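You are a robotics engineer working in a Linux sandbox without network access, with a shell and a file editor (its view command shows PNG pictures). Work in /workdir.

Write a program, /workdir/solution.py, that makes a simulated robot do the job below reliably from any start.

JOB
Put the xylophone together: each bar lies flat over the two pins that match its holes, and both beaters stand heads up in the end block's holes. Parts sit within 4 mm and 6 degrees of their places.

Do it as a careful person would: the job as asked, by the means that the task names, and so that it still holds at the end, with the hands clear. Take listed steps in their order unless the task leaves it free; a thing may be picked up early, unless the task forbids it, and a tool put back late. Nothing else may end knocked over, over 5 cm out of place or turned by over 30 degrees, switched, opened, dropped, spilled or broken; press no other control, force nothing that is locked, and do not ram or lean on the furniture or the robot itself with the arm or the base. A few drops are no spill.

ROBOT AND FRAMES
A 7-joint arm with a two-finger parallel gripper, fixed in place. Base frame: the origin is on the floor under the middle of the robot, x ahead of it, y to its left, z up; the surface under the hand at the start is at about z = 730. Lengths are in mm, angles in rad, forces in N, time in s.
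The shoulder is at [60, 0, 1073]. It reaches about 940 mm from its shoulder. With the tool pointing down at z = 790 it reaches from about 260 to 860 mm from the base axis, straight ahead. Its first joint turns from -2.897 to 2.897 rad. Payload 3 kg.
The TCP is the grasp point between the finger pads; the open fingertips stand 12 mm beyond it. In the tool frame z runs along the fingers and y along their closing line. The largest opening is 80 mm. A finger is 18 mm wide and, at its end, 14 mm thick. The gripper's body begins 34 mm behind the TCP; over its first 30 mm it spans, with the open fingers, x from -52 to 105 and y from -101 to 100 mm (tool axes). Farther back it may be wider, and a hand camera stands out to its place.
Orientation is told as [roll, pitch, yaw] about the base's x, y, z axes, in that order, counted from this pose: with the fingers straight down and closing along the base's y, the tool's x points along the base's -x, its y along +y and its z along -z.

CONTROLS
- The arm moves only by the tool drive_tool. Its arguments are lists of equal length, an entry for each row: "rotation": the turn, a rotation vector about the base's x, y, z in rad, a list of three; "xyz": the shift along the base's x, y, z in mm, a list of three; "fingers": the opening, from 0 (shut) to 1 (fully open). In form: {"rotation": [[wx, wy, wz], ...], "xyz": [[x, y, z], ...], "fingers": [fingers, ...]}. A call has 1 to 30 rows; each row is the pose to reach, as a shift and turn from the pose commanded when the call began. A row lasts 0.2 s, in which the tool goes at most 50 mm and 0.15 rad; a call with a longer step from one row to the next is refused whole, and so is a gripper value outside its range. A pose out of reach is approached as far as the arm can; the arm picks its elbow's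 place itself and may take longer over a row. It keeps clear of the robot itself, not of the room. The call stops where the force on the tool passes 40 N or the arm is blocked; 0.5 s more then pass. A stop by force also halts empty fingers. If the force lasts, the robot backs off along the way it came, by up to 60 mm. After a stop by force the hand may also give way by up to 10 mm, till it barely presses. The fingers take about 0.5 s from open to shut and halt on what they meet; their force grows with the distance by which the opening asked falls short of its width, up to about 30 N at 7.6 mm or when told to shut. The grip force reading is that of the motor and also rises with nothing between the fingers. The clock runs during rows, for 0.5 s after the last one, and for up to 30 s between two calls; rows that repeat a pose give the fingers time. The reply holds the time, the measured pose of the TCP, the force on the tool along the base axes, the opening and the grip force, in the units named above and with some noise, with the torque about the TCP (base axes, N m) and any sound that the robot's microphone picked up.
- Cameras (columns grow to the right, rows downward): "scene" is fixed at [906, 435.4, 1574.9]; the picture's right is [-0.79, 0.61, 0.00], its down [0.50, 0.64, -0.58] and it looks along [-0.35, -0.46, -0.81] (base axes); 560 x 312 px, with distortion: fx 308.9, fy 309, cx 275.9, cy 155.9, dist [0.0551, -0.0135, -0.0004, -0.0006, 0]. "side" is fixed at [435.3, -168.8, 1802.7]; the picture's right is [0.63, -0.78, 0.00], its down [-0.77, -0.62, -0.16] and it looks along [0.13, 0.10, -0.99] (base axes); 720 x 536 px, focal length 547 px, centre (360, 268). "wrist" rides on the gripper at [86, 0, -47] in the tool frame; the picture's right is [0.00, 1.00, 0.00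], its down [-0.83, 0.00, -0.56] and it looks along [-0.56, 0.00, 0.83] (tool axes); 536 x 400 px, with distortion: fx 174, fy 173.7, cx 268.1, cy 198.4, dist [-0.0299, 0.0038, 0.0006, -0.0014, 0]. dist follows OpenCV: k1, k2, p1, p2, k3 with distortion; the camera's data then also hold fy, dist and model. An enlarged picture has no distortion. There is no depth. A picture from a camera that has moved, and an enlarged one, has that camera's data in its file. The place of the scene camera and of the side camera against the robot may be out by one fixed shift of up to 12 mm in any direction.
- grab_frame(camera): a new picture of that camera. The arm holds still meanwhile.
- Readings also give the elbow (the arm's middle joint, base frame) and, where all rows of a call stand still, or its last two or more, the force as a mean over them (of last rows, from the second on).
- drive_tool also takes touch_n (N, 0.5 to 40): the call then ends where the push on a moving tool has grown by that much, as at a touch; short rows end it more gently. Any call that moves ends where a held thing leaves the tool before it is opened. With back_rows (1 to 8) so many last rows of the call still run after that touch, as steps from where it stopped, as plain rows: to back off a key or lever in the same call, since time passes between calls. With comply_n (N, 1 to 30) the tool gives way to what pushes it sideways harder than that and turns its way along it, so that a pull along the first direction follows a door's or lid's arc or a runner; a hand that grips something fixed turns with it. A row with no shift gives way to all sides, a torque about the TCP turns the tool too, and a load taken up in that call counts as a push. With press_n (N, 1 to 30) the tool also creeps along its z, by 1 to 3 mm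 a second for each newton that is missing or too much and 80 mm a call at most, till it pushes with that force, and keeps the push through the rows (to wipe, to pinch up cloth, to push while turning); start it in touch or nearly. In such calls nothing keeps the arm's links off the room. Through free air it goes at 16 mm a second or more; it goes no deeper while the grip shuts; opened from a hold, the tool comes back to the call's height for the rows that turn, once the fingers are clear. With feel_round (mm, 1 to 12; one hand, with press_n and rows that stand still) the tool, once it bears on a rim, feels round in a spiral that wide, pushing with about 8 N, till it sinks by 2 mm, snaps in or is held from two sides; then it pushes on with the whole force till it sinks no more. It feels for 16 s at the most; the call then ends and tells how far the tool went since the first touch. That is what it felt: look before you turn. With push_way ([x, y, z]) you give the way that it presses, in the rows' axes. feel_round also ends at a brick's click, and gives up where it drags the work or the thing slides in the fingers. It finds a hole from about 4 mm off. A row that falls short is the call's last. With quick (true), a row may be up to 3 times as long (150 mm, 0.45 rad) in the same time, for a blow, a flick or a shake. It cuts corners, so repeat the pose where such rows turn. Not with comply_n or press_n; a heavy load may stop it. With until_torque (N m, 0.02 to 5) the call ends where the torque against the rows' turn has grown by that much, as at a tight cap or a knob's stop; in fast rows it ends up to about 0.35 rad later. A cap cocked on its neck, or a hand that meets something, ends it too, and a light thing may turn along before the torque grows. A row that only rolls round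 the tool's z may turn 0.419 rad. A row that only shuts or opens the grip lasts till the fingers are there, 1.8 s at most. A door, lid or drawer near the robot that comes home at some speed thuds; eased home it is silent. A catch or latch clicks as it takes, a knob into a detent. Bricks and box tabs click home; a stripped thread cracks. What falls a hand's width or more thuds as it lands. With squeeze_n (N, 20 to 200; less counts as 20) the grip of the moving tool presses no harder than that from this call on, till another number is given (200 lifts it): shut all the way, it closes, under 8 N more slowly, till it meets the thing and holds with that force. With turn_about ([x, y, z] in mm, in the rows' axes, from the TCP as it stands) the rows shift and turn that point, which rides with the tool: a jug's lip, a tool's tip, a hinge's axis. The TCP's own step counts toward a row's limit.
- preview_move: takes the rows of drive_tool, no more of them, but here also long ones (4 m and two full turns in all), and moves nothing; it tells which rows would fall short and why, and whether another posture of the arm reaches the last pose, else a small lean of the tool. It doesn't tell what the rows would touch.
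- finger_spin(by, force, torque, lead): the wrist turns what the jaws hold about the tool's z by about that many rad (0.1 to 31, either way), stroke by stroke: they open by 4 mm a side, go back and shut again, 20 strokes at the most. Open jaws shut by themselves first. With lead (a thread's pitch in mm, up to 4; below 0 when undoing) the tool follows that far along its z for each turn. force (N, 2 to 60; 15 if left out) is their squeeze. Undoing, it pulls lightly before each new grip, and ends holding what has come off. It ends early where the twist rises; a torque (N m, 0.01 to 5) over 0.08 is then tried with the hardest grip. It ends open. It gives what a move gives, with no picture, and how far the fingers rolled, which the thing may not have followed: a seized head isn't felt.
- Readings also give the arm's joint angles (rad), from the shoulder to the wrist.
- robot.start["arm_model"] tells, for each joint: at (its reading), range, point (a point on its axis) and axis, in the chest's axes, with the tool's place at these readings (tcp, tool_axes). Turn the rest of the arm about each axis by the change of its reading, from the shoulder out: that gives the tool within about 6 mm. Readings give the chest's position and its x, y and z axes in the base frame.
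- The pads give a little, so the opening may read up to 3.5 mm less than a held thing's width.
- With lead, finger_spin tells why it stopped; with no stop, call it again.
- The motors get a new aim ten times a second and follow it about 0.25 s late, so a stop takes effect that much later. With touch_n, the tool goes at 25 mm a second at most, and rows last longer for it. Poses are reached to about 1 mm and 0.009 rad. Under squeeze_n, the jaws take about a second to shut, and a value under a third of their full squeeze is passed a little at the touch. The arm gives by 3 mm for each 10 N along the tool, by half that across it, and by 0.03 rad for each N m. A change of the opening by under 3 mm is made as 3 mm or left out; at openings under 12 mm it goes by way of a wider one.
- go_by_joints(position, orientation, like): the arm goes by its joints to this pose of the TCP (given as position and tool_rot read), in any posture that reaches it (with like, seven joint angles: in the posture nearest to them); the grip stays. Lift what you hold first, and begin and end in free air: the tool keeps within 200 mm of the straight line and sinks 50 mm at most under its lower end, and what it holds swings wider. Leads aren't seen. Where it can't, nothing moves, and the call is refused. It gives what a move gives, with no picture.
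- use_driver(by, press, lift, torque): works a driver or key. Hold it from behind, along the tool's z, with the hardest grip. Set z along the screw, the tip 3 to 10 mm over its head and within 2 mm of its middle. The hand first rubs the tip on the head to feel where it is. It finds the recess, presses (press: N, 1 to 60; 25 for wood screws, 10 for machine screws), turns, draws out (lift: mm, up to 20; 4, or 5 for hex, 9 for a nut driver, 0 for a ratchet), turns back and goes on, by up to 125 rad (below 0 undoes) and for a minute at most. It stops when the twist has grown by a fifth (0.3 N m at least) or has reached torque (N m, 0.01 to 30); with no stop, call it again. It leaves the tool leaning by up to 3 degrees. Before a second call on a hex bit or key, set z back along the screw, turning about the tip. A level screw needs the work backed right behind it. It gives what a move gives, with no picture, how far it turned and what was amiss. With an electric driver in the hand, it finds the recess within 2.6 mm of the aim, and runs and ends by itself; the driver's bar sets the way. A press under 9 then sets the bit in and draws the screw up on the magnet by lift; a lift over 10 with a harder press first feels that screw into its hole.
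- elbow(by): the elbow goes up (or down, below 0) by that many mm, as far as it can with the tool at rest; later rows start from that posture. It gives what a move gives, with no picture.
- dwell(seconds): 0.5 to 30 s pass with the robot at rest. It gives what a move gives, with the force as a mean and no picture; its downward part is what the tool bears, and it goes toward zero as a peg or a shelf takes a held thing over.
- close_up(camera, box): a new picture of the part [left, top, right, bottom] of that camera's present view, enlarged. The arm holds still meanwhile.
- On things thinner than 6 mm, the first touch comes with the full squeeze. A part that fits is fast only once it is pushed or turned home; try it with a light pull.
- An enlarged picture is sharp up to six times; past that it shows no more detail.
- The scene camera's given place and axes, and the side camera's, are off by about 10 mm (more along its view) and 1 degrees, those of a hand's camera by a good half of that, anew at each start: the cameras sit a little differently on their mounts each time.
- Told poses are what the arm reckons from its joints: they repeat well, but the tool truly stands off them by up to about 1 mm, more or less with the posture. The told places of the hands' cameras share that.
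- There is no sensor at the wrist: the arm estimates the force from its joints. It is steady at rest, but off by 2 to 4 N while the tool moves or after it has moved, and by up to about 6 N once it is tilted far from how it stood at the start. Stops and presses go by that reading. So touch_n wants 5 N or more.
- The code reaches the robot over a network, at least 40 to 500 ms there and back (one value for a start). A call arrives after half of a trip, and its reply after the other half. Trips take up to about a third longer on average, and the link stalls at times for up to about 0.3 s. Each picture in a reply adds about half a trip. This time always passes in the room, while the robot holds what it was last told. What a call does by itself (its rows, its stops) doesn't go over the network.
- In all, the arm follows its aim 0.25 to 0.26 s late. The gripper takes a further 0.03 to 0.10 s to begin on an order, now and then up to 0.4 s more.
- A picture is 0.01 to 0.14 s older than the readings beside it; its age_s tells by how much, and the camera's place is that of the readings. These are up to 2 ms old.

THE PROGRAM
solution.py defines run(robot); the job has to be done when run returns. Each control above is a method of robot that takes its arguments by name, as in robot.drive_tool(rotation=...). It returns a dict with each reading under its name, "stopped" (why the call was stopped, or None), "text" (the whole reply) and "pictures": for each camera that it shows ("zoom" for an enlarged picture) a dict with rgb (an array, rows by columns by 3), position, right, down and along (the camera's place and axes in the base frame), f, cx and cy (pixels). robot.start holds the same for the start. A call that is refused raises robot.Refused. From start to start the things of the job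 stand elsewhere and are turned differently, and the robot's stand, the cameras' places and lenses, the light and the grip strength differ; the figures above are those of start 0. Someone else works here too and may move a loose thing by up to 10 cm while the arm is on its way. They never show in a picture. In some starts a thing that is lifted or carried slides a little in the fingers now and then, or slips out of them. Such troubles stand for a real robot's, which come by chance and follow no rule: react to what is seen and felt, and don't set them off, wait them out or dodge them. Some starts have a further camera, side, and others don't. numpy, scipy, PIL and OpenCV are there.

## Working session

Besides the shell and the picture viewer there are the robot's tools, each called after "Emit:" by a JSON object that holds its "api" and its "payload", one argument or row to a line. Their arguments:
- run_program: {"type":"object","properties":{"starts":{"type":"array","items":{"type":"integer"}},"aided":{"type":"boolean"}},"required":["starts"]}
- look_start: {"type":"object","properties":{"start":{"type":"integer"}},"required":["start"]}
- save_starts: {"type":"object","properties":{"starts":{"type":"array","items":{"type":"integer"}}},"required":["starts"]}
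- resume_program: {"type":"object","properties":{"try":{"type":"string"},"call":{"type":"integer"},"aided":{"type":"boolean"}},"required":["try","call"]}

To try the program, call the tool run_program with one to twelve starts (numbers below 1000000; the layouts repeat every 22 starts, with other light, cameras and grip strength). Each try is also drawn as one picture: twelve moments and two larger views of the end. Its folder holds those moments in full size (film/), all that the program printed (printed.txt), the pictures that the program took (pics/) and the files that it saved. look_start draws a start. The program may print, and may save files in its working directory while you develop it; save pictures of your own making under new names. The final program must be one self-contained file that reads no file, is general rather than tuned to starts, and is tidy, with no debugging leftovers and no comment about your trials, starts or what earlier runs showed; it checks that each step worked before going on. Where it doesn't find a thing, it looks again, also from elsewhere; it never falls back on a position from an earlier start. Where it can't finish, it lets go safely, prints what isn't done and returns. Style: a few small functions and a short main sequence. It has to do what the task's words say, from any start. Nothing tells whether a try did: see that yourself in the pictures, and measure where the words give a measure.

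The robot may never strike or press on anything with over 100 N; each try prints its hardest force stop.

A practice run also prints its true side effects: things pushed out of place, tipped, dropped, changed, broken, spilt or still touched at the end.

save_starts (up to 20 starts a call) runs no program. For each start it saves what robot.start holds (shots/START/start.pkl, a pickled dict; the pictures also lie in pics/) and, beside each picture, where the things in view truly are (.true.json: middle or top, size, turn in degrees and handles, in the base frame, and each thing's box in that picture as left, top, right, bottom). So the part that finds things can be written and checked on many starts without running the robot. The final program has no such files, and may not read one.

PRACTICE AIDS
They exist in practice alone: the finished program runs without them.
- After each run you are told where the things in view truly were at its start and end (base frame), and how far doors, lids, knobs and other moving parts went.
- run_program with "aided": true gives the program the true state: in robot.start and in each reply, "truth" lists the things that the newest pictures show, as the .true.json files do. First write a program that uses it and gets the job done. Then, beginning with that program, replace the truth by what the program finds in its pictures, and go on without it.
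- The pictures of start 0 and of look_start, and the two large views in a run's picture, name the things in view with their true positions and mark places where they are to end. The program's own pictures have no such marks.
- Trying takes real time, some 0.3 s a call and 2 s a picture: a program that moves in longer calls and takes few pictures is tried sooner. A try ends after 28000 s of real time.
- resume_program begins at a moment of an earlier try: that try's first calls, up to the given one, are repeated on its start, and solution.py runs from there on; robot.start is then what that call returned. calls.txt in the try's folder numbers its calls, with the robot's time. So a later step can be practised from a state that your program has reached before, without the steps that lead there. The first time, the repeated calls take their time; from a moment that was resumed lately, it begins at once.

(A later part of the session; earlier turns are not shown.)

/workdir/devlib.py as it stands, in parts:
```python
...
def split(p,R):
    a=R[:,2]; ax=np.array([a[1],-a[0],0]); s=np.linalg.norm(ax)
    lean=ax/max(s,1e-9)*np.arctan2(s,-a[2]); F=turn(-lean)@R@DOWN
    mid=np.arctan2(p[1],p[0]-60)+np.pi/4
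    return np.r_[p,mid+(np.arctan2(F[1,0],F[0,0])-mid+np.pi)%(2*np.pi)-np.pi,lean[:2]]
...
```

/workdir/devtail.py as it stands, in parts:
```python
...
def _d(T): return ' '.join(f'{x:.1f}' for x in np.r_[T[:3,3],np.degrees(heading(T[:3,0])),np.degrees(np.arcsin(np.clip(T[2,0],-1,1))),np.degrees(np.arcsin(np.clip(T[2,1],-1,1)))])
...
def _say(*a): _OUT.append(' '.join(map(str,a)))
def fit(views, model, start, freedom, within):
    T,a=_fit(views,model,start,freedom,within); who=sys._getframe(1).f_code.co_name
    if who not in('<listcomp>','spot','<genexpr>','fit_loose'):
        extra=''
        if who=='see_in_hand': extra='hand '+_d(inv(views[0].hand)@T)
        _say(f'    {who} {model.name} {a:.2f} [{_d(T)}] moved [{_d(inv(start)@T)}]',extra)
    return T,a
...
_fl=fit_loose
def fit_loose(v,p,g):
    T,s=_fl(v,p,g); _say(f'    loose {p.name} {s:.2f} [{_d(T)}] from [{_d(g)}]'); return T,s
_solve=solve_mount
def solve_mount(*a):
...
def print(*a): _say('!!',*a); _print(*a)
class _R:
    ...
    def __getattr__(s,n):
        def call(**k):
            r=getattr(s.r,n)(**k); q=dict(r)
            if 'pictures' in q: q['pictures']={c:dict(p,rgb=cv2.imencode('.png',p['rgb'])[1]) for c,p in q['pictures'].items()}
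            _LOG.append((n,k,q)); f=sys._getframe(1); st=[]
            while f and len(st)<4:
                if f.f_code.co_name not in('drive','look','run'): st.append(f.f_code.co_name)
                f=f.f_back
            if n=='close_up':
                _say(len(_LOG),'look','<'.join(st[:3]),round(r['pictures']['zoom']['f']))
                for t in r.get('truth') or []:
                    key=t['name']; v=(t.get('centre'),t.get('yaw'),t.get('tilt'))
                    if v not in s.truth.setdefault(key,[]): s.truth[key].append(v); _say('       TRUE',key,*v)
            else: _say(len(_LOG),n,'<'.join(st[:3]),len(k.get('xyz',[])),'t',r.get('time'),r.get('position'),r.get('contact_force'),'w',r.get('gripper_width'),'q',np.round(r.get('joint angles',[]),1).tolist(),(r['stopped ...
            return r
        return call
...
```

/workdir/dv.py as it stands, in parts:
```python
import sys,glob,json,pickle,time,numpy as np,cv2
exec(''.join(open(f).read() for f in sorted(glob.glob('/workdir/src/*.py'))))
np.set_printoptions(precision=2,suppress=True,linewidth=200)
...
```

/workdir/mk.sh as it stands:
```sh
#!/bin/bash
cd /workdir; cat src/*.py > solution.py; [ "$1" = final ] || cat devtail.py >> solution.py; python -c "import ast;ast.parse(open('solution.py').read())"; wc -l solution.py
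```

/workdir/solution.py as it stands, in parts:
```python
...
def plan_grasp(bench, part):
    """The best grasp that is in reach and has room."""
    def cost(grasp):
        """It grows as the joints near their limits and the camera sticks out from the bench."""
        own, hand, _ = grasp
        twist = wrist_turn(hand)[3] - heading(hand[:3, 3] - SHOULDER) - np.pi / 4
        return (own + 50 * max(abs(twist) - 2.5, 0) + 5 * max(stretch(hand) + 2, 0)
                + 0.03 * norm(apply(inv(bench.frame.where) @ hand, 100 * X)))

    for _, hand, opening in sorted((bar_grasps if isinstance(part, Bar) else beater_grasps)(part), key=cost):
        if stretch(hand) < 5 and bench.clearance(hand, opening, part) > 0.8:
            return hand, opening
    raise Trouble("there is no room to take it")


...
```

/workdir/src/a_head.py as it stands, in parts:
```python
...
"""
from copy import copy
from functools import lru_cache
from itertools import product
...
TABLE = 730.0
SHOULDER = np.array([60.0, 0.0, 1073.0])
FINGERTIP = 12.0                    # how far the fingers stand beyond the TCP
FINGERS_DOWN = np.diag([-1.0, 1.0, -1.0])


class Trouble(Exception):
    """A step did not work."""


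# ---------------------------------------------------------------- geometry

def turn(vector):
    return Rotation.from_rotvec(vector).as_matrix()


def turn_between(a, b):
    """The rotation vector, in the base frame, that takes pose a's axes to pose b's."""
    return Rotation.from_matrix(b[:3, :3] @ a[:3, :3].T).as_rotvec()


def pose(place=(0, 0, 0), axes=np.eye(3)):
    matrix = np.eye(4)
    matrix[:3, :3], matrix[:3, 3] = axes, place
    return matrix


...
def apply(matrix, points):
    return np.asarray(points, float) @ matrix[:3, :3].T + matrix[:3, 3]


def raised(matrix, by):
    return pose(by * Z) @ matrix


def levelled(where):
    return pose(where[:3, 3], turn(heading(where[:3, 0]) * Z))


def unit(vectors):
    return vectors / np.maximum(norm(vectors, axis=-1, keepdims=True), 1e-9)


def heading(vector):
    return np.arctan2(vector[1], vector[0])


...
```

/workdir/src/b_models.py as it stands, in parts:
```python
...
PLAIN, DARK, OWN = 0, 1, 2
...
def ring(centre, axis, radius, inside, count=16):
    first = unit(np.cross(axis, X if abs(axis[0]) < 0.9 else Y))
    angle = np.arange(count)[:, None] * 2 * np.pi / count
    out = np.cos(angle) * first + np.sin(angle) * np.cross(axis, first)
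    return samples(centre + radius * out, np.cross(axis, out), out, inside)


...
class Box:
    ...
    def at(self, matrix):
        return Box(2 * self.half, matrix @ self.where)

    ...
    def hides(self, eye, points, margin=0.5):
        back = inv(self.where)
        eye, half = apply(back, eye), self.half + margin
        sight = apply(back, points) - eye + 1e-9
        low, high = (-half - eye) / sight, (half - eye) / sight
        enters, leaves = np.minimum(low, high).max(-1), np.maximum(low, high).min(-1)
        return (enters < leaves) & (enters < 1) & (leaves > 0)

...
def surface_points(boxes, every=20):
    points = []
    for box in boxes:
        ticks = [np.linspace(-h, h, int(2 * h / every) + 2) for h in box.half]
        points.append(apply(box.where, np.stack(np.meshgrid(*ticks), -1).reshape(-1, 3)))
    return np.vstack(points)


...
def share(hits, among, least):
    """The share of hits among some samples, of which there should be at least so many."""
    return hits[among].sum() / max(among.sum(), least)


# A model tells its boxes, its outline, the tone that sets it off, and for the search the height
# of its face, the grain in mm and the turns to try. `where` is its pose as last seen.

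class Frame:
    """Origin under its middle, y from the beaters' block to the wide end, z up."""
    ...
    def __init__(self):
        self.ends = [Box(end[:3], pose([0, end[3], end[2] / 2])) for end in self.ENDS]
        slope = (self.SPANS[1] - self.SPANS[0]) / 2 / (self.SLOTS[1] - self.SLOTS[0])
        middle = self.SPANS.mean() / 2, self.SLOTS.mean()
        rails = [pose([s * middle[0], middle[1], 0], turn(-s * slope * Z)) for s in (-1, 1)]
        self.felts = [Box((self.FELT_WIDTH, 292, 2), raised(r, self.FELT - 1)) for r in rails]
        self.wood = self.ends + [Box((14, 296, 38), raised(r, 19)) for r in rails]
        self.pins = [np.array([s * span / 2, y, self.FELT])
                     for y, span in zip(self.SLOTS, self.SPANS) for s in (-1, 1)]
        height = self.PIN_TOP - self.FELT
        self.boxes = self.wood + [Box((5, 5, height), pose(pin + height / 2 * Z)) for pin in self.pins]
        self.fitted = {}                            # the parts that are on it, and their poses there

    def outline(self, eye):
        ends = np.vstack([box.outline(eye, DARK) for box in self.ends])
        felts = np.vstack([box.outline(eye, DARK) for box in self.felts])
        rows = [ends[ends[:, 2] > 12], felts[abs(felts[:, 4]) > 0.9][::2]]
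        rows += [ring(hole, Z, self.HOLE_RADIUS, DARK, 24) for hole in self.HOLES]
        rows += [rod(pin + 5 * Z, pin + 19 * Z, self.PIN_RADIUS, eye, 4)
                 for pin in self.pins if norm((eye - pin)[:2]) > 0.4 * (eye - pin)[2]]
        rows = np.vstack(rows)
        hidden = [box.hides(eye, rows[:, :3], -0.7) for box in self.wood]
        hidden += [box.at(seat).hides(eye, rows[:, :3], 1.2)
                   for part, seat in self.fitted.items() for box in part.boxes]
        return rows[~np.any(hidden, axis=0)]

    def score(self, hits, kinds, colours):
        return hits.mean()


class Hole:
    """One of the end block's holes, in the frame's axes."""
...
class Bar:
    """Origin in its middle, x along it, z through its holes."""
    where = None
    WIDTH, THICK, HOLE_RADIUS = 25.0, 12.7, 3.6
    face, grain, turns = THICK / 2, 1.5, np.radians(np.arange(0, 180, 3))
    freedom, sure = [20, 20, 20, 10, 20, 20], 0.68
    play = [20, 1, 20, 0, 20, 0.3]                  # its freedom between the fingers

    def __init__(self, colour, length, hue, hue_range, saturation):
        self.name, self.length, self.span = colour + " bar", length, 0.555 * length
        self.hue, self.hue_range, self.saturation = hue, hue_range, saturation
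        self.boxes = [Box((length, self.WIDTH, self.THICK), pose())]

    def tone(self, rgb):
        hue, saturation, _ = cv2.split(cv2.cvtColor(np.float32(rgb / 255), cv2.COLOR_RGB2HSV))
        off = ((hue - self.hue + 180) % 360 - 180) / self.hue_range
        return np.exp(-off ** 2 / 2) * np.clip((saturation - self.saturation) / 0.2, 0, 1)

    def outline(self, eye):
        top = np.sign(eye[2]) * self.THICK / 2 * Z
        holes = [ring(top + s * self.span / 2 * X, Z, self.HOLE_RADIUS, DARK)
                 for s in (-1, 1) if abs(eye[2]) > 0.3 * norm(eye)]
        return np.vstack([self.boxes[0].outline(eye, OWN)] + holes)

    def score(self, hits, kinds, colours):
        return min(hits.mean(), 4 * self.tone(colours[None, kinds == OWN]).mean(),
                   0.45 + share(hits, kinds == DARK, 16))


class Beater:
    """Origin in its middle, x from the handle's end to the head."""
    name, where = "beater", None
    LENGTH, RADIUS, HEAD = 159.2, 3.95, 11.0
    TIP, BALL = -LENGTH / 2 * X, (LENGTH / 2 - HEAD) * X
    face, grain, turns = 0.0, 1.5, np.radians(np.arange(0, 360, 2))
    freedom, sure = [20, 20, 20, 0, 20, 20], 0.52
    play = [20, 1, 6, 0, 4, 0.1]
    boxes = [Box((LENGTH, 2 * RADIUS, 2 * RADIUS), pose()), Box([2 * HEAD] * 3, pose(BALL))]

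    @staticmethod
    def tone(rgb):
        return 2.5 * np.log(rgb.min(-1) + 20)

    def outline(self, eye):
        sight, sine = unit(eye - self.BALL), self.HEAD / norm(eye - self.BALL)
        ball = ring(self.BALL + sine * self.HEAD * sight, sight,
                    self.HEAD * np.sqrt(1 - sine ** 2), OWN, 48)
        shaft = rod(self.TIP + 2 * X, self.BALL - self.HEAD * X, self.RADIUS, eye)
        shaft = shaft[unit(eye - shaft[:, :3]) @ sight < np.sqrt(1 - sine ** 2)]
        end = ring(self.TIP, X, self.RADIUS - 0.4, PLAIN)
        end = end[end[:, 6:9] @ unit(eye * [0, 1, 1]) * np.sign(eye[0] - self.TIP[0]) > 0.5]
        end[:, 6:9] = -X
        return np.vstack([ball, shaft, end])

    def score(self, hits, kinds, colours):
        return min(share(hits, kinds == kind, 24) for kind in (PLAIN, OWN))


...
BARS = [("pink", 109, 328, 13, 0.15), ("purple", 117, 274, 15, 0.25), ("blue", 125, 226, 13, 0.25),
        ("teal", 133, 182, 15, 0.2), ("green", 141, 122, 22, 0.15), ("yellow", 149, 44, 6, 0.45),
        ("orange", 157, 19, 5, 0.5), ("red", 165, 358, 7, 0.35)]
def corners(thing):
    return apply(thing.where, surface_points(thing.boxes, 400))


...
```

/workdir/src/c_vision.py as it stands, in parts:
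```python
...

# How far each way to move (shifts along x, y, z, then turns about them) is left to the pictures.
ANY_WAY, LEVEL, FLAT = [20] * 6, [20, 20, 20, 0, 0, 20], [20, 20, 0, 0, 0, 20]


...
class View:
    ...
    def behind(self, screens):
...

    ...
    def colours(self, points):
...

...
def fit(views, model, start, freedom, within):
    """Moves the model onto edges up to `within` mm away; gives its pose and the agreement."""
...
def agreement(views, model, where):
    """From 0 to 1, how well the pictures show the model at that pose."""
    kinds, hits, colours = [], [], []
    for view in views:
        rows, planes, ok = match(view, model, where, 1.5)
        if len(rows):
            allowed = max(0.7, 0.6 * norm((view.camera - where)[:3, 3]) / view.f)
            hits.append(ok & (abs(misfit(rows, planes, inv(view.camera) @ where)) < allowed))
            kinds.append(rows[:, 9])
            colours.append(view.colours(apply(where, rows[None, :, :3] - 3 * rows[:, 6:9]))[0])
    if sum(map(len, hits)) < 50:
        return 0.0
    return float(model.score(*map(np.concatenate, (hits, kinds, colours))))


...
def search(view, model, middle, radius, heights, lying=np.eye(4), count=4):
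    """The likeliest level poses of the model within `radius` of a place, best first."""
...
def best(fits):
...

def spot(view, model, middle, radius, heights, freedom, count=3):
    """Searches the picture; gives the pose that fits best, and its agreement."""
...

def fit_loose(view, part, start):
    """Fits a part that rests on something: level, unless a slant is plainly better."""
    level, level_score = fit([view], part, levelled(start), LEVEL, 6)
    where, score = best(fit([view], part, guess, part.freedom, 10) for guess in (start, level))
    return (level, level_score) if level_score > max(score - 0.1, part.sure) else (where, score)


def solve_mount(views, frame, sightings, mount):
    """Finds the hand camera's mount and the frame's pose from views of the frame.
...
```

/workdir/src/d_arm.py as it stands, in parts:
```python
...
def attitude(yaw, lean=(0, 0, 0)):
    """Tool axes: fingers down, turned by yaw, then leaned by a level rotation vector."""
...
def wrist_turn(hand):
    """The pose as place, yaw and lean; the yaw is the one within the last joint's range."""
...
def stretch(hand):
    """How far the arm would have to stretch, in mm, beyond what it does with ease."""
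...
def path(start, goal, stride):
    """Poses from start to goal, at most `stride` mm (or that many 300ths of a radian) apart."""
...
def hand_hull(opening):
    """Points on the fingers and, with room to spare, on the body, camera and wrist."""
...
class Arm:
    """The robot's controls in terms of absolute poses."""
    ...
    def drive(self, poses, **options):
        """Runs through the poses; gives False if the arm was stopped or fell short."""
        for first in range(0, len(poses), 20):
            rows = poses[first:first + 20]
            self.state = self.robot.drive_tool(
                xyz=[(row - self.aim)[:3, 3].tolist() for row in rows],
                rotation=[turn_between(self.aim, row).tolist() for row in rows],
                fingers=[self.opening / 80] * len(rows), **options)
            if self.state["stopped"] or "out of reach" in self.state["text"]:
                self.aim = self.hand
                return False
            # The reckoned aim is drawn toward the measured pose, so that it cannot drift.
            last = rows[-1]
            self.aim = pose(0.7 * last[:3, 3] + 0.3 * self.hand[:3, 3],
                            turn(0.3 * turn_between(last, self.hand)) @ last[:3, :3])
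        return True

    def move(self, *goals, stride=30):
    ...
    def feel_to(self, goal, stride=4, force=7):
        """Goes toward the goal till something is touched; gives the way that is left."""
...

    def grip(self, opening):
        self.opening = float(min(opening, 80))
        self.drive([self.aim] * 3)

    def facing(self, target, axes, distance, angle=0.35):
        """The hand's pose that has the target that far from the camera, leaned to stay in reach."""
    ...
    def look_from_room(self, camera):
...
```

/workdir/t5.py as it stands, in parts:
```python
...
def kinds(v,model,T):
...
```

```bash
cd /workdir; mkdir -p bak && cp -r src bak/src_013; python - <<'E'
def sub(f,a,b):
    s=open(f).read(); assert s.count(a)==1,(f,a,s.count(a)); open(f,'w').write(s.replace(a,b))
f='src/a_head.py'
sub(f,'from copy import copy\n','from contextlib import suppress\nfrom copy import copy\n')
sub(f,'''def levelled(where):
    return pose(where[:3, 3], turn(heading(where[:3, 0]) * Z))
''','''def levelled(where):
    """The nearest pose that has x level and one of the other axes upright."""
    roll = np.pi / 2 * round(np.arctan2(where[2, 1], where[2, 2]) / (np.pi / 2))
    return pose(where[:3, 3], turn(heading(where[:3, 0]) * Z) @ turn(roll * X))
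''')
f='src/b_models.py'
sub(f,'''        self.fitted = {}                            # the parts that are on it, and their poses there
''','''        self.fitted = set()                         # the parts that are on it
''')
sub(f,'''        hidden += [box.at(seat).hides(eye, rows[:, :3], 1.2)
                   for part, seat in self.fitted.items() for box in part.boxes]
''','''        hidden += [box.at(part.seat).hides(eye, rows[:, :3], 1.2)
                   for part in self.fitted for box in part.boxes]
''')
sub(f,'''    def score(self, hits, kinds, colours):
        return hits.mean()
''','''    def score(self, hits, rows, colours):
        return hits.mean()
''')
sub(f,'''    freedom, sure = [20, 20, 20, 10, 20, 20], 0.68
    play = [20, 1, 20, 0, 20, 0.3]                  # its freedom between the fingers
''','''    rests, sure, slack = [pose(), pose(axes=turn(np.pi / 2 * X))], 0.68, 4.5
    loose, gripped, seated = [20, 20, 20, 10, 20, 20], [20, 1, 20, 0, 20, 0.3], [20, 20, 0, 0, 0, 20]
''')
sub(f,'''        self.boxes = [Box((length, self.WIDTH, self.THICK), pose())]
''','''        self.boxes = [Box((length, self.WIDTH, self.THICK), pose())]
        pins = np.argmin(abs(Frame.SPANS - self.span))
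        self.seat = pose([0, Frame.SLOTS[pins], Frame.FELT + self.THICK / 2])
''')
sub(f,'''    def score(self, hits, kinds, colours):
        return min(hits.mean(), 4 * self.tone(colours[None, kinds == OWN]).mean(),
                   0.45 + share(hits, kinds == DARK, 16))
''','''    def score(self, hits, rows, colours):
        """The outline has to fit, the ends and holes in particular, and the colour too."""
        return min(hits.mean(), 0.3 + share(hits, abs(rows[:, 3]) < 0.9, 12),
                   4 * self.tone(colours[None, rows[:, 9] == OWN]).mean())
''')
sub(f,'''    name, where = "beater", None
    LENGTH, RADIUS, HEAD = 159.2, 3.95, 11.0
''','''    name, where, seat = "beater", None, None
    LENGTH, WIDTH, HEAD = 159.2, 7.9, 11.0
''')
sub(f,'''    freedom, sure = [20, 20, 20, 0, 20, 20], 0.52
    play = [20, 1, 6, 0, 4, 0.1]
    boxes = [Box((LENGTH, 2 * RADIUS, 2 * RADIUS), pose()),''','''    rests, sure, slack = [pose()], 0.52, 8.0
    loose, gripped, seated = [20, 20, 20, 0, 20, 20], [20, 1, 6, 0, 4, 0.1], [0, 20, 20, 0, 20, 20]
    boxes = [Box((LENGTH, WIDTH, WIDTH), pose()),''')
sub(f,'self.BALL - self.HEAD * X, self.RADIUS, eye)','self.BALL - self.HEAD * X, self.WIDTH / 2, eye)')
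sub(f,'ring(self.TIP, X, self.RADIUS - 0.4, PLAIN)','ring(self.TIP, X, self.WIDTH / 2 - 0.4, PLAIN)')
sub(f,'''    def score(self, hits, kinds, colours):
        return min(share(hits, kinds == kind, 24) for kind in (PLAIN, OWN))
''','''    def score(self, hits, rows, colours):
        """Both the shaft and the head have to fit."""
        return min(share(hits, rows[:, 9] == kind, 24) for kind in (PLAIN, OWN))
''')
sub(f,'''# A model tells its boxes, its outline, the tone that sets it off, and for the search the height
# of its face, the grain in mm and the turns to try. `where` is its pose as last seen.
''','''# A model tells its boxes, its outline, the tone that sets it off, and the score from which a fit
# is `sure`; for the search, the height of its face, the grain in mm, the turns to try and the ways
# it `rests`. `where` is its pose as last seen. A part also has its `seat` on the frame, the `slack`
# allowed there, and its freedom when loose, gripped and seated: how far each way to move (shifts
# along x, y, z, then turns about them) is left to the pictures.
''')
f='src/c_vision.py'
sub(f,'''# How far each way to move (shifts along x, y, z, then turns about them) is left to the pictures.
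ANY_WAY, LEVEL, FLAT = [20] * 6, [20, 20, 20, 0, 0, 20], [20, 20, 0, 0, 0, 20]
''','''ANY_WAY, FLAT, SHIFTED = [20] * 6, [20, 20, 0, 0, 0, 20], [20, 20, 0, 0, 0, 0]
''')
sub(f,'    kinds, hits, colours = [], [], []\n','    hits, seen, colours = [], [], []\n')
sub(f,'            kinds.append(rows[:, 9])\n','            seen.append(rows)\n')
sub(f,'(hits, kinds, colours))))','(hits, seen, colours))))')
sub(f,'''def fit_loose(view, part, start):
    """Fits a part that rests on something: level, unless a slant is plainly better."""
    level, level_score = fit([view], part, levelled(start), LEVEL, 6)
    where, score = best(fit([view], part, guess, part.freedom, 10) for guess in (start, level))
''','''def fit_level(view, part, start, within=10):
    start = levelled(start)
    return fit([view], part, start, np.r_[20, 20, 20, 20 * abs(start[2, :3]).round()], within)


def fit_loose(view, part, start):
    """Fits a part that rests on something: level, unless a slant is plainly better."""
    level, level_score = fit_level(view, part, start, 6)
    where, score = best(fit([view], part, guess, part.loose, 10) for guess in (start, level))
''')
f='src/d_arm.py'
sub(f,'''            self.state = self.robot.drive_tool(
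                xyz=[(row - self.aim)[:3, 3].tolist() for row in rows],
                rotation=[turn_between(self.aim, row).tolist() for row in rows],
                fingers=[self.opening / 80] * len(rows), **options)
''','''            try:
                self.state = self.robot.drive_tool(
                    xyz=[(row - self.aim)[:3, 3].tolist() for row in rows],
                    rotation=[turn_between(self.aim, row).tolist() for row in rows],
                    fingers=[self.opening / 80] * len(rows), **options)
            except self.robot.Refused:
                return False
''')
sub(f,'''    def grip(self, opening):
''','''    def feel_round(self):
        """Presses down, and feels in a spiral for a hole to sink into."""
        self.drive([self.aim] * 2, press_n=9, feel_round=4, push_way=[0, 0, -1])
        self.aim = self.hand

    def back_off(self, by):
        """Draws the hand back along the fingers, as far as it will go."""
        self.drive(path(self.aim, self.aim @ pose(-by * Z), 12))

    def grip(self, opening):
''')
E
cat > src/e_job.py <<'E'

# ---------------------------------------------------------------- the workplace

# Views for the calibration: how far along the frame, the hand's yaw and lean, the camera's distance.
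CALIBRATION = [(-70, 1.57, 0 * X, 160), (-80, 0, 0.5 * X, 180), (-80, 0, 0 * X, 140),
               (0, 0, -0.45 * Y, 200), (0, 0, 0.35 * Y, 180), (80, 0, 0 * X, 140),
               (80, 0, -0.5 * X, 180), (70, -1.57, 0 * X, 160)]
# Views for the survey: places round the frame, and the hand's yaw.
SURVEY = [(0, 290, 0), (0, -290, 0), (0, 0, 0), (120, -290, 0.5), (120, 0, 0), (120, 260, -0.5),
          (-170, 260, 0.5), (-170, 0, 0), (-170, -290, -0.5)]


class Bench:
    """The arm, what is known of the things, and the ways to look at them and get to them."""

    def __init__(self, robot):
        self.arm, self.frame = Arm(robot), Frame()
        self.bars, self.beaters = [Bar(*row) for row in BARS], [Beater(), Beater()]
        self.held, self.hold = None, None           # the part in the hand, and its pose there
        self.taken = None                           # the hand's pose where it took that part
        self.misses = []                            # places where a grasp has failed
        self.done = set()                           # the parts that were seen in their seats

    def solids(self, *but):
        return [box.at(thing.where) for thing in [self.frame] + self.bars + self.beaters
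                if thing.where is not None and thing not in (self.held, *but) for box in thing.boxes]

    def clearance(self, hand, opening, *but):
        """The least distance from the hand to the things and to the surface they are on."""
        points = apply(hand, hand_hull(opening))
        floor = min([self.frame.where[2, 3]] + [corners(part)[:, 2].min() for part in but])
        near = [box for box in self.solids(*but) if box.distance(hand[:3, 3]) < 260]
        return min([points[:, 2].min() - floor] + [box.distance(points).min() for box in near])

    def travel(self, goal):
        """Goes to the goal, over everything that is in the way."""
        arm, points = self.arm, hand_hull(80)[::5]
        if self.held:
            points = np.vstack([points, apply(self.hold, surface_points(self.held.boxes))])
        level = TABLE if self.frame.where is None else self.frame.where[2, 3]
        posts = [part.where[:3, 3] for part in self.beaters if part in self.frame.fitted]
        rows, height = [arm.aim] + path(arm.aim, goal, 35), 0
        for row in rows:
            swept = apply(row, points)
            least = np.full(len(swept), level + Frame.PIN_TOP + 12)
            for post in posts:
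                least[norm((swept - post)[:, :2], axis=1) < 25] = post[2] + Beater.LENGTH / 2 + 15
            if (least > swept[:, 2]).any():
                height = max(height, row[2, 3] + (least - swept[:, 2]).max())
        arm.move(*[raised(row, max(height - row[2, 3], 0)) for row in rows], goal, stride=42)

    def face(self, place, yaw=0.0, distance=300):
        """Brings the camera over a place."""
        known = self.frame.where is not None
        along = heading(self.frame.where[:3, 0] if known else place - SHOULDER)
        goal = self.arm.facing(place, attitude(along + yaw), distance, 0.4)
        while known and self.clearance(goal, 80) < 20:
            goal = raised(goal, 10)
        self.travel(goal)

    def past_held(self, view):
        """The view without what the held part covers."""
        boxes = self.held.boxes if self.held else []
        return view.behind([box.at(view.hand @ self.hold) for box in boxes])

    # The frame

    def find_frame(self):
        """Takes hints from every camera in turn and looks at each from above."""
        arm, frame = self.arm, self.frame
        heights = TABLE + np.array([0, 12, 24])
        for camera in sorted(arm.robot.start["pictures"], key=("side", "scene", "wrist").index):
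            view = arm.look() if camera == "wrist" else arm.look_from_room(camera)
            for hint in search(view, frame, SHOULDER + 300 * X, 700, heights[1:2], count=2):
                place = apply(hint, frame.face * Z)
                self.face(place)
                where, score = spot(arm.look(), frame, place, 130, heights, ANY_WAY)
                if score > frame.sure:
                    frame.where = levelled(where)
                    return
        raise Trouble("it is not to be seen")

    def calibrate(self):
        """Looks at the frame from many sides, to learn how the camera sits on the hand."""
        arm, frame = self.arm, self.frame
        views, sightings = [], []
        for y, yaw, lean, distance in CALIBRATION:
            axes = attitude(heading(frame.where[:3, 0]) + yaw, frame.where[:3, :3] @ lean)
            self.travel(arm.facing(apply(frame.where, [0, y, frame.FELT]), axes, distance))
            view = arm.look(corners(frame))
            heights = frame.where[2, 3] + np.array([-15, 0, 15])
            where, score = spot(view, frame, frame.where[:3, 3], 45, heights, ANY_WAY)
            if score > frame.sure:
                views.append(view)
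                sightings.append(where)
        if len(views) < 6:
            raise Trouble("too few views show it")
        mount, where = solve_mount(views, frame, sightings, arm.mount)
        if min(agreement([view], frame, where) for view in views) < frame.sure - 0.1:
            raise Trouble("its views disagree")
        arm.mount, frame.where = mount, where

    def move_frame(self, found, sure):
        """Takes over a new pose of the frame if it is sure enough."""
        where, score = found
        if score > sure:
            self.frame.where = where
            for part in self.frame.fitted:
                part.where = where @ part.seat
        return score > sure

    def see_frame(self, view):
        frame = self.frame
        return self.move_frame(fit([self.past_held(view)], frame, frame.where, FLAT, 4), frame.sure)

    def find_frame_again(self):
        frame = self.frame
        for yaw in (0, 0.6, -0.6):
            self.face(apply(frame.where, frame.face * Z), yaw, 250)
            view, place = self.past_held(self.arm.look()), frame.where[:3, 3]
            if self.see_frame(view) or self.move_frame(
                    spot(view, frame, place, 150, place[2:], FLAT, 6), frame.sure):
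                return
        raise Trouble("the frame is lost")

    # The parts

    def near_seat(self, part, where):
        if part.seat is None:
            return False
        off = inv(self.frame.where @ part.seat) @ where
        return norm(off[:3, 3]) < part.slack and norm(off[1:3, 0]) < part.slack / 50

    def count_in(self, part):
        """From now on the part is taken to be in its seat, and to move with the frame."""
        self.frame.fitted.add(part)
        part.where = self.frame.where @ part.seat

    def confirm(self, part, guess):
        """Looks closely, from where the hand is, whether the part lies near the guessed pose."""
        view = self.arm.look(apply(guess, 1.2 * surface_points(part.boxes, 400)))
        where, score = fit_loose(view, part, guess)
        twins = [other.where for other in self.beaters if part in self.beaters and other is not part]
        if (score < part.sure or abs(where[2, 0]) > 0.75 or not -25 < where[2, 3] - TABLE < 125
                or any(twin is not None and norm((where - twin) @ [*Beater.BALL, 1]) < 15 for twin in twins)):
            return False
        part.where = where
        self.frame.fitted.discard(part)
        if self.near_seat(part, where):
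            self.count_in(part)
        return True

    def see_part(self, part, view, middle, thorough):
        """Searches the picture for the part, and looks closely at what may be it."""
        heights = self.frame.where[2, 3] + np.array([-2, 15, 32, 50, 70] if thorough else [15])
        fits = [(fit_loose if thorough else fit_level)(view, part, guess)
                for lying in (part.rests if thorough else part.rests[:1])
                for guess in search(view, part, middle, 210, heights, lying)]
        fits.sort(key=lambda found: -found[1])
        return any(self.confirm(part, where) for where, score in fits[:3] if score > 0.6 * part.sure)

    def survey(self, parts, places, thorough=True):
        """Looks from place after place till the parts are found; gives those that are not."""
        for x, y, yaw in places:
            if parts:
                place = apply(self.frame.where, [x, y, 15])
                self.face(place, yaw)
                view = self.arm.look()
                parts = [part for part in parts if not self.see_part(part, view, place, thorough)]
        return parts

    def find_again(self, part):
        """Searches round the place where the part was, then everywhere."""
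        places = [] if part.where is None else [
            (*(inv(self.frame.where) @ part.where)[:2, 3], yaw) for yaw in (0, 0.8)]
        if part not in self.frame.fitted:
            part.where = None
        if self.survey([part], places + SURVEY):
            raise Trouble("it is not to be seen")

    def see_in_hand(self, *views):
        """Measures how the held part sits in the fingers, where it may have slid."""
        part, hand = self.held, views[0].hand
        fits = [fit(views, part, hand @ self.hold, part.gripped, 4)]
        if fits[0][1] < part.sure + 0.1:
            slides = [hand @ pose([x, 0, z], turn(angle * Y)) @ self.hold for x, z, angle
                      in product(range(-24, 25, 4), range(-6, 7, 3), np.arange(-0.4, 0.41, 0.05))]
            slides.sort(key=lambda slid: -agreement(views[:1], part, slid))
            fits += [fit(views, part, slid, part.gripped, 2.5) for slid in slides[:6]]
        where, score = best(fits)
        if score < part.sure:
            raise Trouble("it is not seen in the hand")
        self.hold = inv(hand) @ where

    def see_in_seat(self, part):
        """Whether the part is seen in its seat from where the hand is, and nowhere better."""
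        frame = self.frame
        screens = self.solids(part, frame) + [box.at(frame.where) for box in frame.ends]
        view = self.arm.look(corners(part)).behind(screens)
        where, score = fit([view], part, part.where, part.seated, 4)
        _, otherwise = fit([view], part, where, part.loose, 6)
        return score > max(part.sure, otherwise - 0.1) and self.near_seat(part, where)


# ---------------------------------------------------------------- picking up

def on_edge(part):
    return isinstance(part, Bar) and abs(part.where[2, 1]) > abs(part.where[2, 2])


def bar_grasps(bar):
    """Ways to take a bar across its middle, as (cost, the hand's pose, the opening)."""
    along = bar.where[:3, 0]
    up, height, width = (1, bar.WIDTH, bar.THICK) if on_edge(bar) else (2, bar.THICK, bar.WIDTH)
    down = -bar.where[:3, up] * np.sign(bar.where[2, up])
    for way, shift, pitch, roll, room in product((1, -1), range(-42, 43, 14), np.arange(-6, 7) * 0.06,
                                                 (0, -0.15, 0.15, -0.3, 0.3), (18, 8)):
        axes = np.c_[way * along, np.cross(down, way * along), down] @ turn(roll * X) @ turn(pitch * Y)
        place = bar.where[:3, 3] + shift * along - (height / 2 + 3 + 4 * abs(pitch)) * down
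        cost = 60 * abs(pitch) + 300 * abs(roll) + abs(shift) + 18 - room
        yield cost, pose(place, axes), width + room


def beater_grasps(beater):
    """Ways to take a beater by its shaft, with its head on the camera's side."""
    along = beater.where[:3, 0]
    across = unit(np.cross(along, Z))
    for reach, roll, short in product(range(70, 111, 8), np.arange(-11, 12) * 0.04, (1, 4, 7)):
        axes = np.c_[along, across, np.cross(along, across)] @ turn(roll * X)
        place = apply(beater.where, beater.TIP) + reach * along - short * axes[:, 2]
        yield 30 * abs(roll) + 0.7 * abs(reach - 94) + 3 * short, pose(place, axes), 17.0


def plan_grasp(bench, part):
    """The best grasp that is in reach and has room; sets the fingers' opening for it."""
    def cost(grasp):
        """It grows as the joints near their limits and the camera sticks out from the bench."""
        own, hand, _ = grasp
        twist = wrist_turn(hand)[3] - heading(hand[:3, 3] - SHOULDER) - np.pi / 4
        return (own + 50 * max(abs(twist) - 2.5, 0) + 5 * max(stretch(hand) + 2, 0)
                + 0.03 * norm(apply(inv(bench.frame.where) @ hand, 100 * X))
                + 25 * sum(norm(hand[:3, 3] - miss) < 9 for miss in bench.misses))

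    grasps = (bar_grasps if isinstance(part, Bar) else beater_grasps)(part)
    for _, hand, opening in sorted(grasps, key=cost):
        if stretch(hand) < 5 and bench.clearance(hand, opening, part) > 0.8:
            bench.arm.opening = opening
            return hand
    raise Trouble("there is no room to take it")


def hover_over(bench, part):
    """Goes over the part till it is seen from there to lie as planned; gives the grasp."""
    grasp = plan_grasp(bench, part)
    for _ in range(3):
        bench.travel(raised(grasp, 65))
        if not bench.confirm(part, part.where):
            raise Trouble("it is not where it was")
        planned, grasp = grasp, plan_grasp(bench, part)
        if norm((grasp - planned)[:3], axis=0) @ [60, 60, 0, 1] < 25:
            return grasp
    bench.travel(raised(grasp, 65))
    return grasp


def pick_up(bench, part):
    arm, grasp = bench.arm, hover_over(bench, part)
    arm.move(grasp @ pose(-24 * Z))
    if arm.feel_to(grasp) < 4:
        arm.grip(0)
    if abs(arm.width - (part.THICK if on_edge(part) else part.WIDTH) + 1) > 2:
        bench.misses.append(grasp[:3, 3])
        raise Trouble("the fingers do not get hold of it")
    # The fingers square the part up. A bar's x is counted away from the camera.
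    hold = inv(grasp) @ part.where
    along = unit(hold[:3, 0] * [1, 0, 1]) * (-np.sign(hold[0, 0]) if isinstance(part, Bar) else 1)
    bench.hold = pose(hold[:3, 3] * [1, 0, 1], np.c_[along, Y, np.cross(along, Y)])
    bench.held, bench.taken = part, grasp
    arm.move(raised(grasp, 50), stride=12)
    if on_edge(part):
        lay_flat(bench, part)
        raise Trouble("it stood on its edge")


def lay_flat(bench, bar):
    """Leans a bar that was taken on its edge past its balance, and lets it sink onto a face."""
    arm, foot = bench.arm, pose((bar.WIDTH + 3) * Z)
    for lift, roll in product(range(6, 70, 4), (0.65, -0.65)):
        hand = raised(bench.taken @ foot @ pose(axes=turn(roll * X)) @ inv(foot), lift)
        if stretch(hand) < 0 and bench.clearance(hand, 30, bar) > 2:
            break
    arm.move(raised(hand, 40), hand, stride=15)
    bench.held = None
    arm.grip(30)


# ---------------------------------------------------------------- putting in

def hand_for(bench, seat, lift=0.0):
    """The hand's pose that has the held part `lift` mm over a seat."""
    return raised(bench.frame.where @ seat, lift) @ inv(bench.hold)


def let_go(bench, opening):
    bench.arm.grip(opening)
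    bench.count_in(bench.held)
    bench.held = None


def line_up(bench, seat, lift, look):
    """Brings the held part `lift` mm over a seat; `look` measures both from there."""
    ends = surface_points(bench.held.boxes, 400)
    for _ in range(5):
        bench.travel(hand_for(bench, seat, lift))
        if not look():
            bench.find_frame_again()
        elif abs(apply((bench.arm.hand - hand_for(bench, seat, lift)) @ bench.hold, ends)).max() < 4:
            return
    raise Trouble("it does not line up")


def seat_bar(bench, bar):
    """Lowers the bar over the pins that match its holes, as far as the fingers have room."""
    arm, pins = bench.arm, Frame.PIN_TOP - Frame.FELT

    def look():
        view = arm.look()
        bench.see_in_hand(view)
        return bench.see_frame(view)

    if bench.clearance(hand_for(bench, bar.seat, pins + 12), 32) < 2:
        raise Trouble("the hand has no room over its pins")
    line_up(bench, bar.seat, pins + 12, look)
    short = next((gap for gap in np.arange(0.5, 15, 0.5)
                  if bench.clearance(hand_for(bench, bar.seat, gap), 32) > 0.8), 15)
    arm.move(hand_for(bench, bar.seat, pins + 4), stride=5)
    if arm.feel_to(hand_for(bench, bar.seat, short), stride=2) + short > 16 or arm.width < 3:
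        raise Trouble("it does not go over the pins")
    let_go(bench, 32)
    arm.move(raised(arm.aim, 70), stride=15)


def turn_seat(bench, beater):
    """Turns the beater's seat about its axis, so that the hand has room and reach."""
    seats = []
    for angle in np.radians(np.arange(10, 175, 5)):
        seat = pose(beater.seat[:3, 3], turn(angle * Z) @ UPRIGHT)
        hand = hand_for(bench, seat)
        strain = max(stretch(hand @ pose(-50 * Z)) + 10, 0)
        seats.append((seat, min(bench.clearance(hand, 24), 3) - 0.2 * strain - abs(angle - 0.95)))
    beater.seat = best(seats)[0]


def stand_beater(bench, beater):
    """Lowers the beater, head up, to the bottom of its hole in the end block."""
    arm, frame = bench.arm, bench.frame
    hole, depth = np.r_[beater.seat[:2, 3], frame.BLOCK_TOP], frame.HOLE_DEPTH

    def look():
        view = arm.look(apply(frame.where, hole + 18 * np.vstack([np.eye(3), -np.eye(3)])))
        bench.see_in_hand(arm.look(), view)
        found = fit([bench.past_held(view)], Hole(hole), frame.where, SHIFTED, 4)
        return bench.move_frame(found, Hole.sure)

    def way_left():
        return (arm.hand - hand_for(bench, beater.seat))[2, 3]

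    bench.see_in_hand(arm.look())
    turn_seat(bench, beater)
    # From a little aside and behind, the camera sees the whole hole next to the beater's end.
    for lift in (depth + 38, depth + 10):
        line_up(bench, beater.seat @ pose([0, 9, -5]), lift, look)
    arm.move(*[hand_for(bench, beater.seat, depth + gap) for gap in (10, 4)], stride=4)
    arm.feel_to(hand_for(bench, beater.seat, -5), stride=1.5)
    if way_left() > 6 and arm.width > 3:
        arm.feel_round()
    if way_left() > 6 or arm.width < 3:
        raise Trouble("it does not go into the hole")
    let_go(bench, 24)
    arm.back_off(50)


def check(bench, part):
    """Makes sure, from more than one place if need be, that the part sits in its seat."""
    for yaw in (0, 0.7, -0.7):
        if bench.see_in_seat(part):
            return
        bench.face(part.where[:3, 3], yaw, 180)
        bench.see_frame(bench.arm.look())
    if not bench.see_in_seat(part):
        bench.find_again(part)
    if part not in bench.frame.fitted:
        raise Trouble("it is not in its seat")


# ---------------------------------------------------------------- the job

def recover(bench):
    """Gets the hand clear after a mishap; what it still holds stays in it."""
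    arm, part = bench.arm, bench.held
    if part:
        arm.grip(0)
        if arm.width > 3:
            arm.drive(path(arm.aim, raised(arm.aim, 35), 10))
            return
        bench.held, part.where = None, arm.hand @ bench.hold
        if norm((part.where - bench.frame.where @ part.seat)[:2, 3]) < 4:
            bench.count_in(part)
    if arm.aim[2, 3] < bench.frame.where[2, 3] + 160:
        arm.grip(max(arm.opening, arm.width + 7, 17) if arm.opening == 0 else arm.opening)
        arm.back_off(50)


def put_back(bench):
    """Sets the held part down where it was taken, or else where the hand is."""
    arm = bench.arm
    with suppress(Trouble):
        bench.travel(raised(bench.taken, 30))
    arm.feel_to(raised(arm.aim, (bench.taken - arm.aim)[2, 3]), stride=3)
    bench.held.where, bench.held = arm.hand @ bench.hold, None
    arm.grip(arm.width + 12)
    arm.back_off(60)


def fit_part(bench, part):
    """Takes one part to its seat, starting over from wherever a mishap leaves it."""
    fitted = bench.frame.fitted
    for attempt in range(6):
        try:
            if not bench.held and part not in fitted and (attempt or part.where is None):
                bench.find_again(part)
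            if not bench.held and part not in fitted:
                pick_up(bench, part)
            if bench.held:
                (seat_bar if isinstance(part, Bar) else stand_beater)(bench, part)
            check(bench, part)
            bench.done.add(part)
            return
        except Trouble as trouble:
            print(f"{part.name}: {trouble}")
            recover(bench)
            if part.where is None or (attempt and isinstance(trouble, Impasse)):
                break
    if bench.held:
        put_back(bench)


def get_bearings(bench):
    """Finds the frame, calibrates the camera on it, and finds the parts."""
    for _ in range(3):
        try:
            bench.find_frame()
            bench.calibrate()
            bench.survey(bench.survey(bench.bars + bench.beaters, SURVEY[:2], thorough=False), SURVEY)
            return
        except Trouble as trouble:
            print(f"frame: {trouble}")
    raise Trouble("the frame cannot be measured")


def share_out_holes(bench):
    """The beater that is nearer to the robot goes first, and into the farther hole."""
    bench.beaters.sort(key=lambda part: np.inf if part.where is None else norm(part.where[:3, 3] - SHOULDER))
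    holes = sorted(Frame.HOLES, key=lambda hole: -norm(apply(bench.frame.where, hole) - SHOULDER))
    for beater, hole in zip(bench.beaters, holes):
        beater.seat = pose(hole + (Beater.LENGTH / 2 - Frame.HOLE_DEPTH) * Z, UPRIGHT)


def inspect(bench):
    """Looks the xylophone over from above; a part that has come off is no longer done."""
    bench.find_frame_again()
    for part in bench.bars + bench.beaters:
        if part in bench.done:
            try:
                check(bench, part)
            except Trouble as trouble:
                print(f"{part.name}: {trouble}")
                bench.done.remove(part)


def assemble(bench):
    # Every other bar goes first: with no neighbours yet, it can be lowered right onto the felt.
    bars = bench.bars[::2] + bench.bars[1::2]
    for _ in range(2):
        for part in 2 * bars + 2 * bench.beaters:
            if part not in bench.done:
                fit_part(bench, part)
        inspect(bench)
        if len(bench.done) == len(bars + bench.beaters):
            return


def run(robot):
    bench = Bench(robot)
    try:
        get_bearings(bench)
        share_out_holes(bench)
        assemble(bench)
    except Trouble as trouble:
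        print(trouble)
    undone = [part.name for part in bench.bars + bench.beaters if part not in bench.done]
    print("not done: " + ", ".join(undone) if undone else "the xylophone is together")
E
python - <<'E'
def sub(f,a,b):
    s=open(f).read(); assert s.count(a)==1,(f,a,s.count(a)); open(f,'w').write(s.replace(a,b))
import os; os.chdir('/workdir')
sub('src/a_head.py','''    """A step did not work."""
''','''    """A step did not work."""


class Impasse(Trouble):
    """A step cannot be begun as things stand."""
''')
sub('src/a_head.py','''FINGERS_DOWN = np.diag([-1.0, 1.0, -1.0])
''','''FINGERS_DOWN = np.diag([-1.0, 1.0, -1.0])
UPRIGHT = np.c_[Z, -Y, X]
''')
sub('src/e_job.py','raise Trouble("there is no room to take it")','raise Impasse("there is no room to take it")')
sub('src/e_job.py','raise Trouble("the hand has no room over its pins")','raise Impasse("the hand has no room over its pins")')
sub('src/e_job.py','''        if self.survey([part], places + SURVEY):
            raise Trouble(''','''        if self.survey([part], places + SURVEY):
            raise Impasse(''')
sub('src/e_job.py','''        arm.grip(max(arm.opening, arm.width + 7, 17) if arm.opening == 0 else arm.opening)
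''','''        arm.grip(arm.opening or max(arm.width + 8, 17))
''')
s=open('devtail.py').read()
s=s.replace("if who not in('<listcomp>','spot','<genexpr>','fit_loose'):","if who not in('<listcomp>','spot','<genexpr>','fit_loose','fit_level'):")
s=s.replace("T,s=_fl(v,p,g); _say(","T,s=_fl(v,p,g)\n    if sys._getframe(1).f_code.co_name=='confirm' or s>.4: _say(sys._getframe(1).f_code.co_name[:4],").replace("[{_d(g)}]'); return T,s","[{_d(g)}]')\n    return T,s")
s=s.replace("*[l for l in r['text'].split('\\n') if 'sound' in l or 'heard' in l])","*[l for l in r['text'].split('\\n') if 'sound' in l or 'heard' in l or 'feel_round' in k and ('fe' in l or 'sank' in l)])")
open('devtail.py','w').write(s)
E
./mk.sh; python - <<'E'
import os; os.chdir('/workdir')
exec(open('dv.py').read())
class B(Bench):
    def __init__(s,F):
        s.frame=Frame(); s.frame.where=F; s.bars=[Bar(*r) for r in BARS]; s.beaters=[Beater(),Beater()]; s.held=s.hold=None; s.misses=[]; s.arm=type('A',(),{})()
for F in (pose([677,-130,742]),pose([627,-180,742]),pose([535,493,742],turn(np.radians(45)*Z)),pose([677,20,742])):
    b=B(F); R=turn(np.pi/2*Z)
    for i,(x,y) in {0:(-15,295),1:(-80,-295),2:(-145,295),3:(50,-295),4:(-145,-295),5:(50,295),6:(-15,-295),7:(-80,295)}.items(): b.bars[i].where=F@pose([x,y,13.4],R)
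    b.beaters[0].where=F@pose([116,285,20],R); b.beaters[1].where=F@pose([116,-285,20],R.T); share_out_holes(b)
    print(F[:2,3])
    for p in b.bars[::2]+b.bars[1::2]+b.beaters:
        t=time.time(); H=plan_grasp(b,p); t=time.time()-t; rel=inv(p.where)@H
        extra=''
        if p in b.beaters:
            b.held=p; b.hold=pose((inv(H)@p.where)[:3,3]*[1,0,1]); turn_seat(b,p); S=hand_for(b,p.seat); extra=(round(np.degrees(heading(p.seat[:3,2]))),b.clearance(S,24).round(1),stretch(S@pose(-50*Z)).round()); b.held=None
        if p in b.beaters or stretch(H)>-8: print('  ',p.name,rel[:3,3],wrist_turn(H)[4:],stretch(H).round(1),b.clearance(H,b.arm.opening,p).round(1),round(t,2),extra)
        b.count_in(p)
E
```

```text
1226 solution.py
[ 677. -130.]
   teal bar [0.   0.   9.59] [-0.06  0.    0.  ] -6.9 10.5 0.16 
   beater [14.4  0.   1. ] [ 0. -0.  0.] -38.7 9.0 0.04 (55, np.float64(8.5), np.float64(-58.0))
   beater [ 6.4  -0.39  0.92] [ 0.  -0.4  0. ] -2.4 1.1 0.04 (55, np.float64(4.6), np.float64(-90.0))
[ 627. -180.]
   beater [14.4  0.   1. ] [ 0. -0.  0.] -96.9 9.0 0.04 (55, np.float64(8.5), np.float64(-52.0))
   beater [14.4  -0.35  0.94] [ 0.   -0.36  0.  ] -5.9 1.8 0.04 (55, np.float64(9.6), np.float64(-83.0))
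[535. 493.]
   teal bar [0.   0.   9.35] [ 0. -0.  0.] -4.9 10.8 0.16 
   yellow bar [-0.    0.    9.83] [ 0.08  0.08 -0.  ] -3.8 10.2 0.16 
   beater [14.4  -0.39  0.92] [ 0.28 -0.28  0.  ] -2.3 1.1 0.04 (55, np.float64(8.5), np.float64(-94.0))
   beater [6.4  1.7  3.62] [ 0.31 -0.31  0.  ] -2.1 3.2 0.04 (55, np.float64(7.4), np.float64(-135.0))
[677.  20.]
   beater [14.4  0.   1. ] [ 0. -0.  0.] -7.0 9.0 0.04 (55, np.float64(8.5), np.float64(-151.0))
   beater [14.4   0.08  1.  ] [-0.   -0.08  0.  ] -5.8 7.2 0.04 (55, np.float64(9.6), np.float64(-192.0))
```

```bash
cd /workdir; ./mk.sh; python -m pyflakes solution.py 2>/dev/null | head
```

```text
1226 solution.py
```

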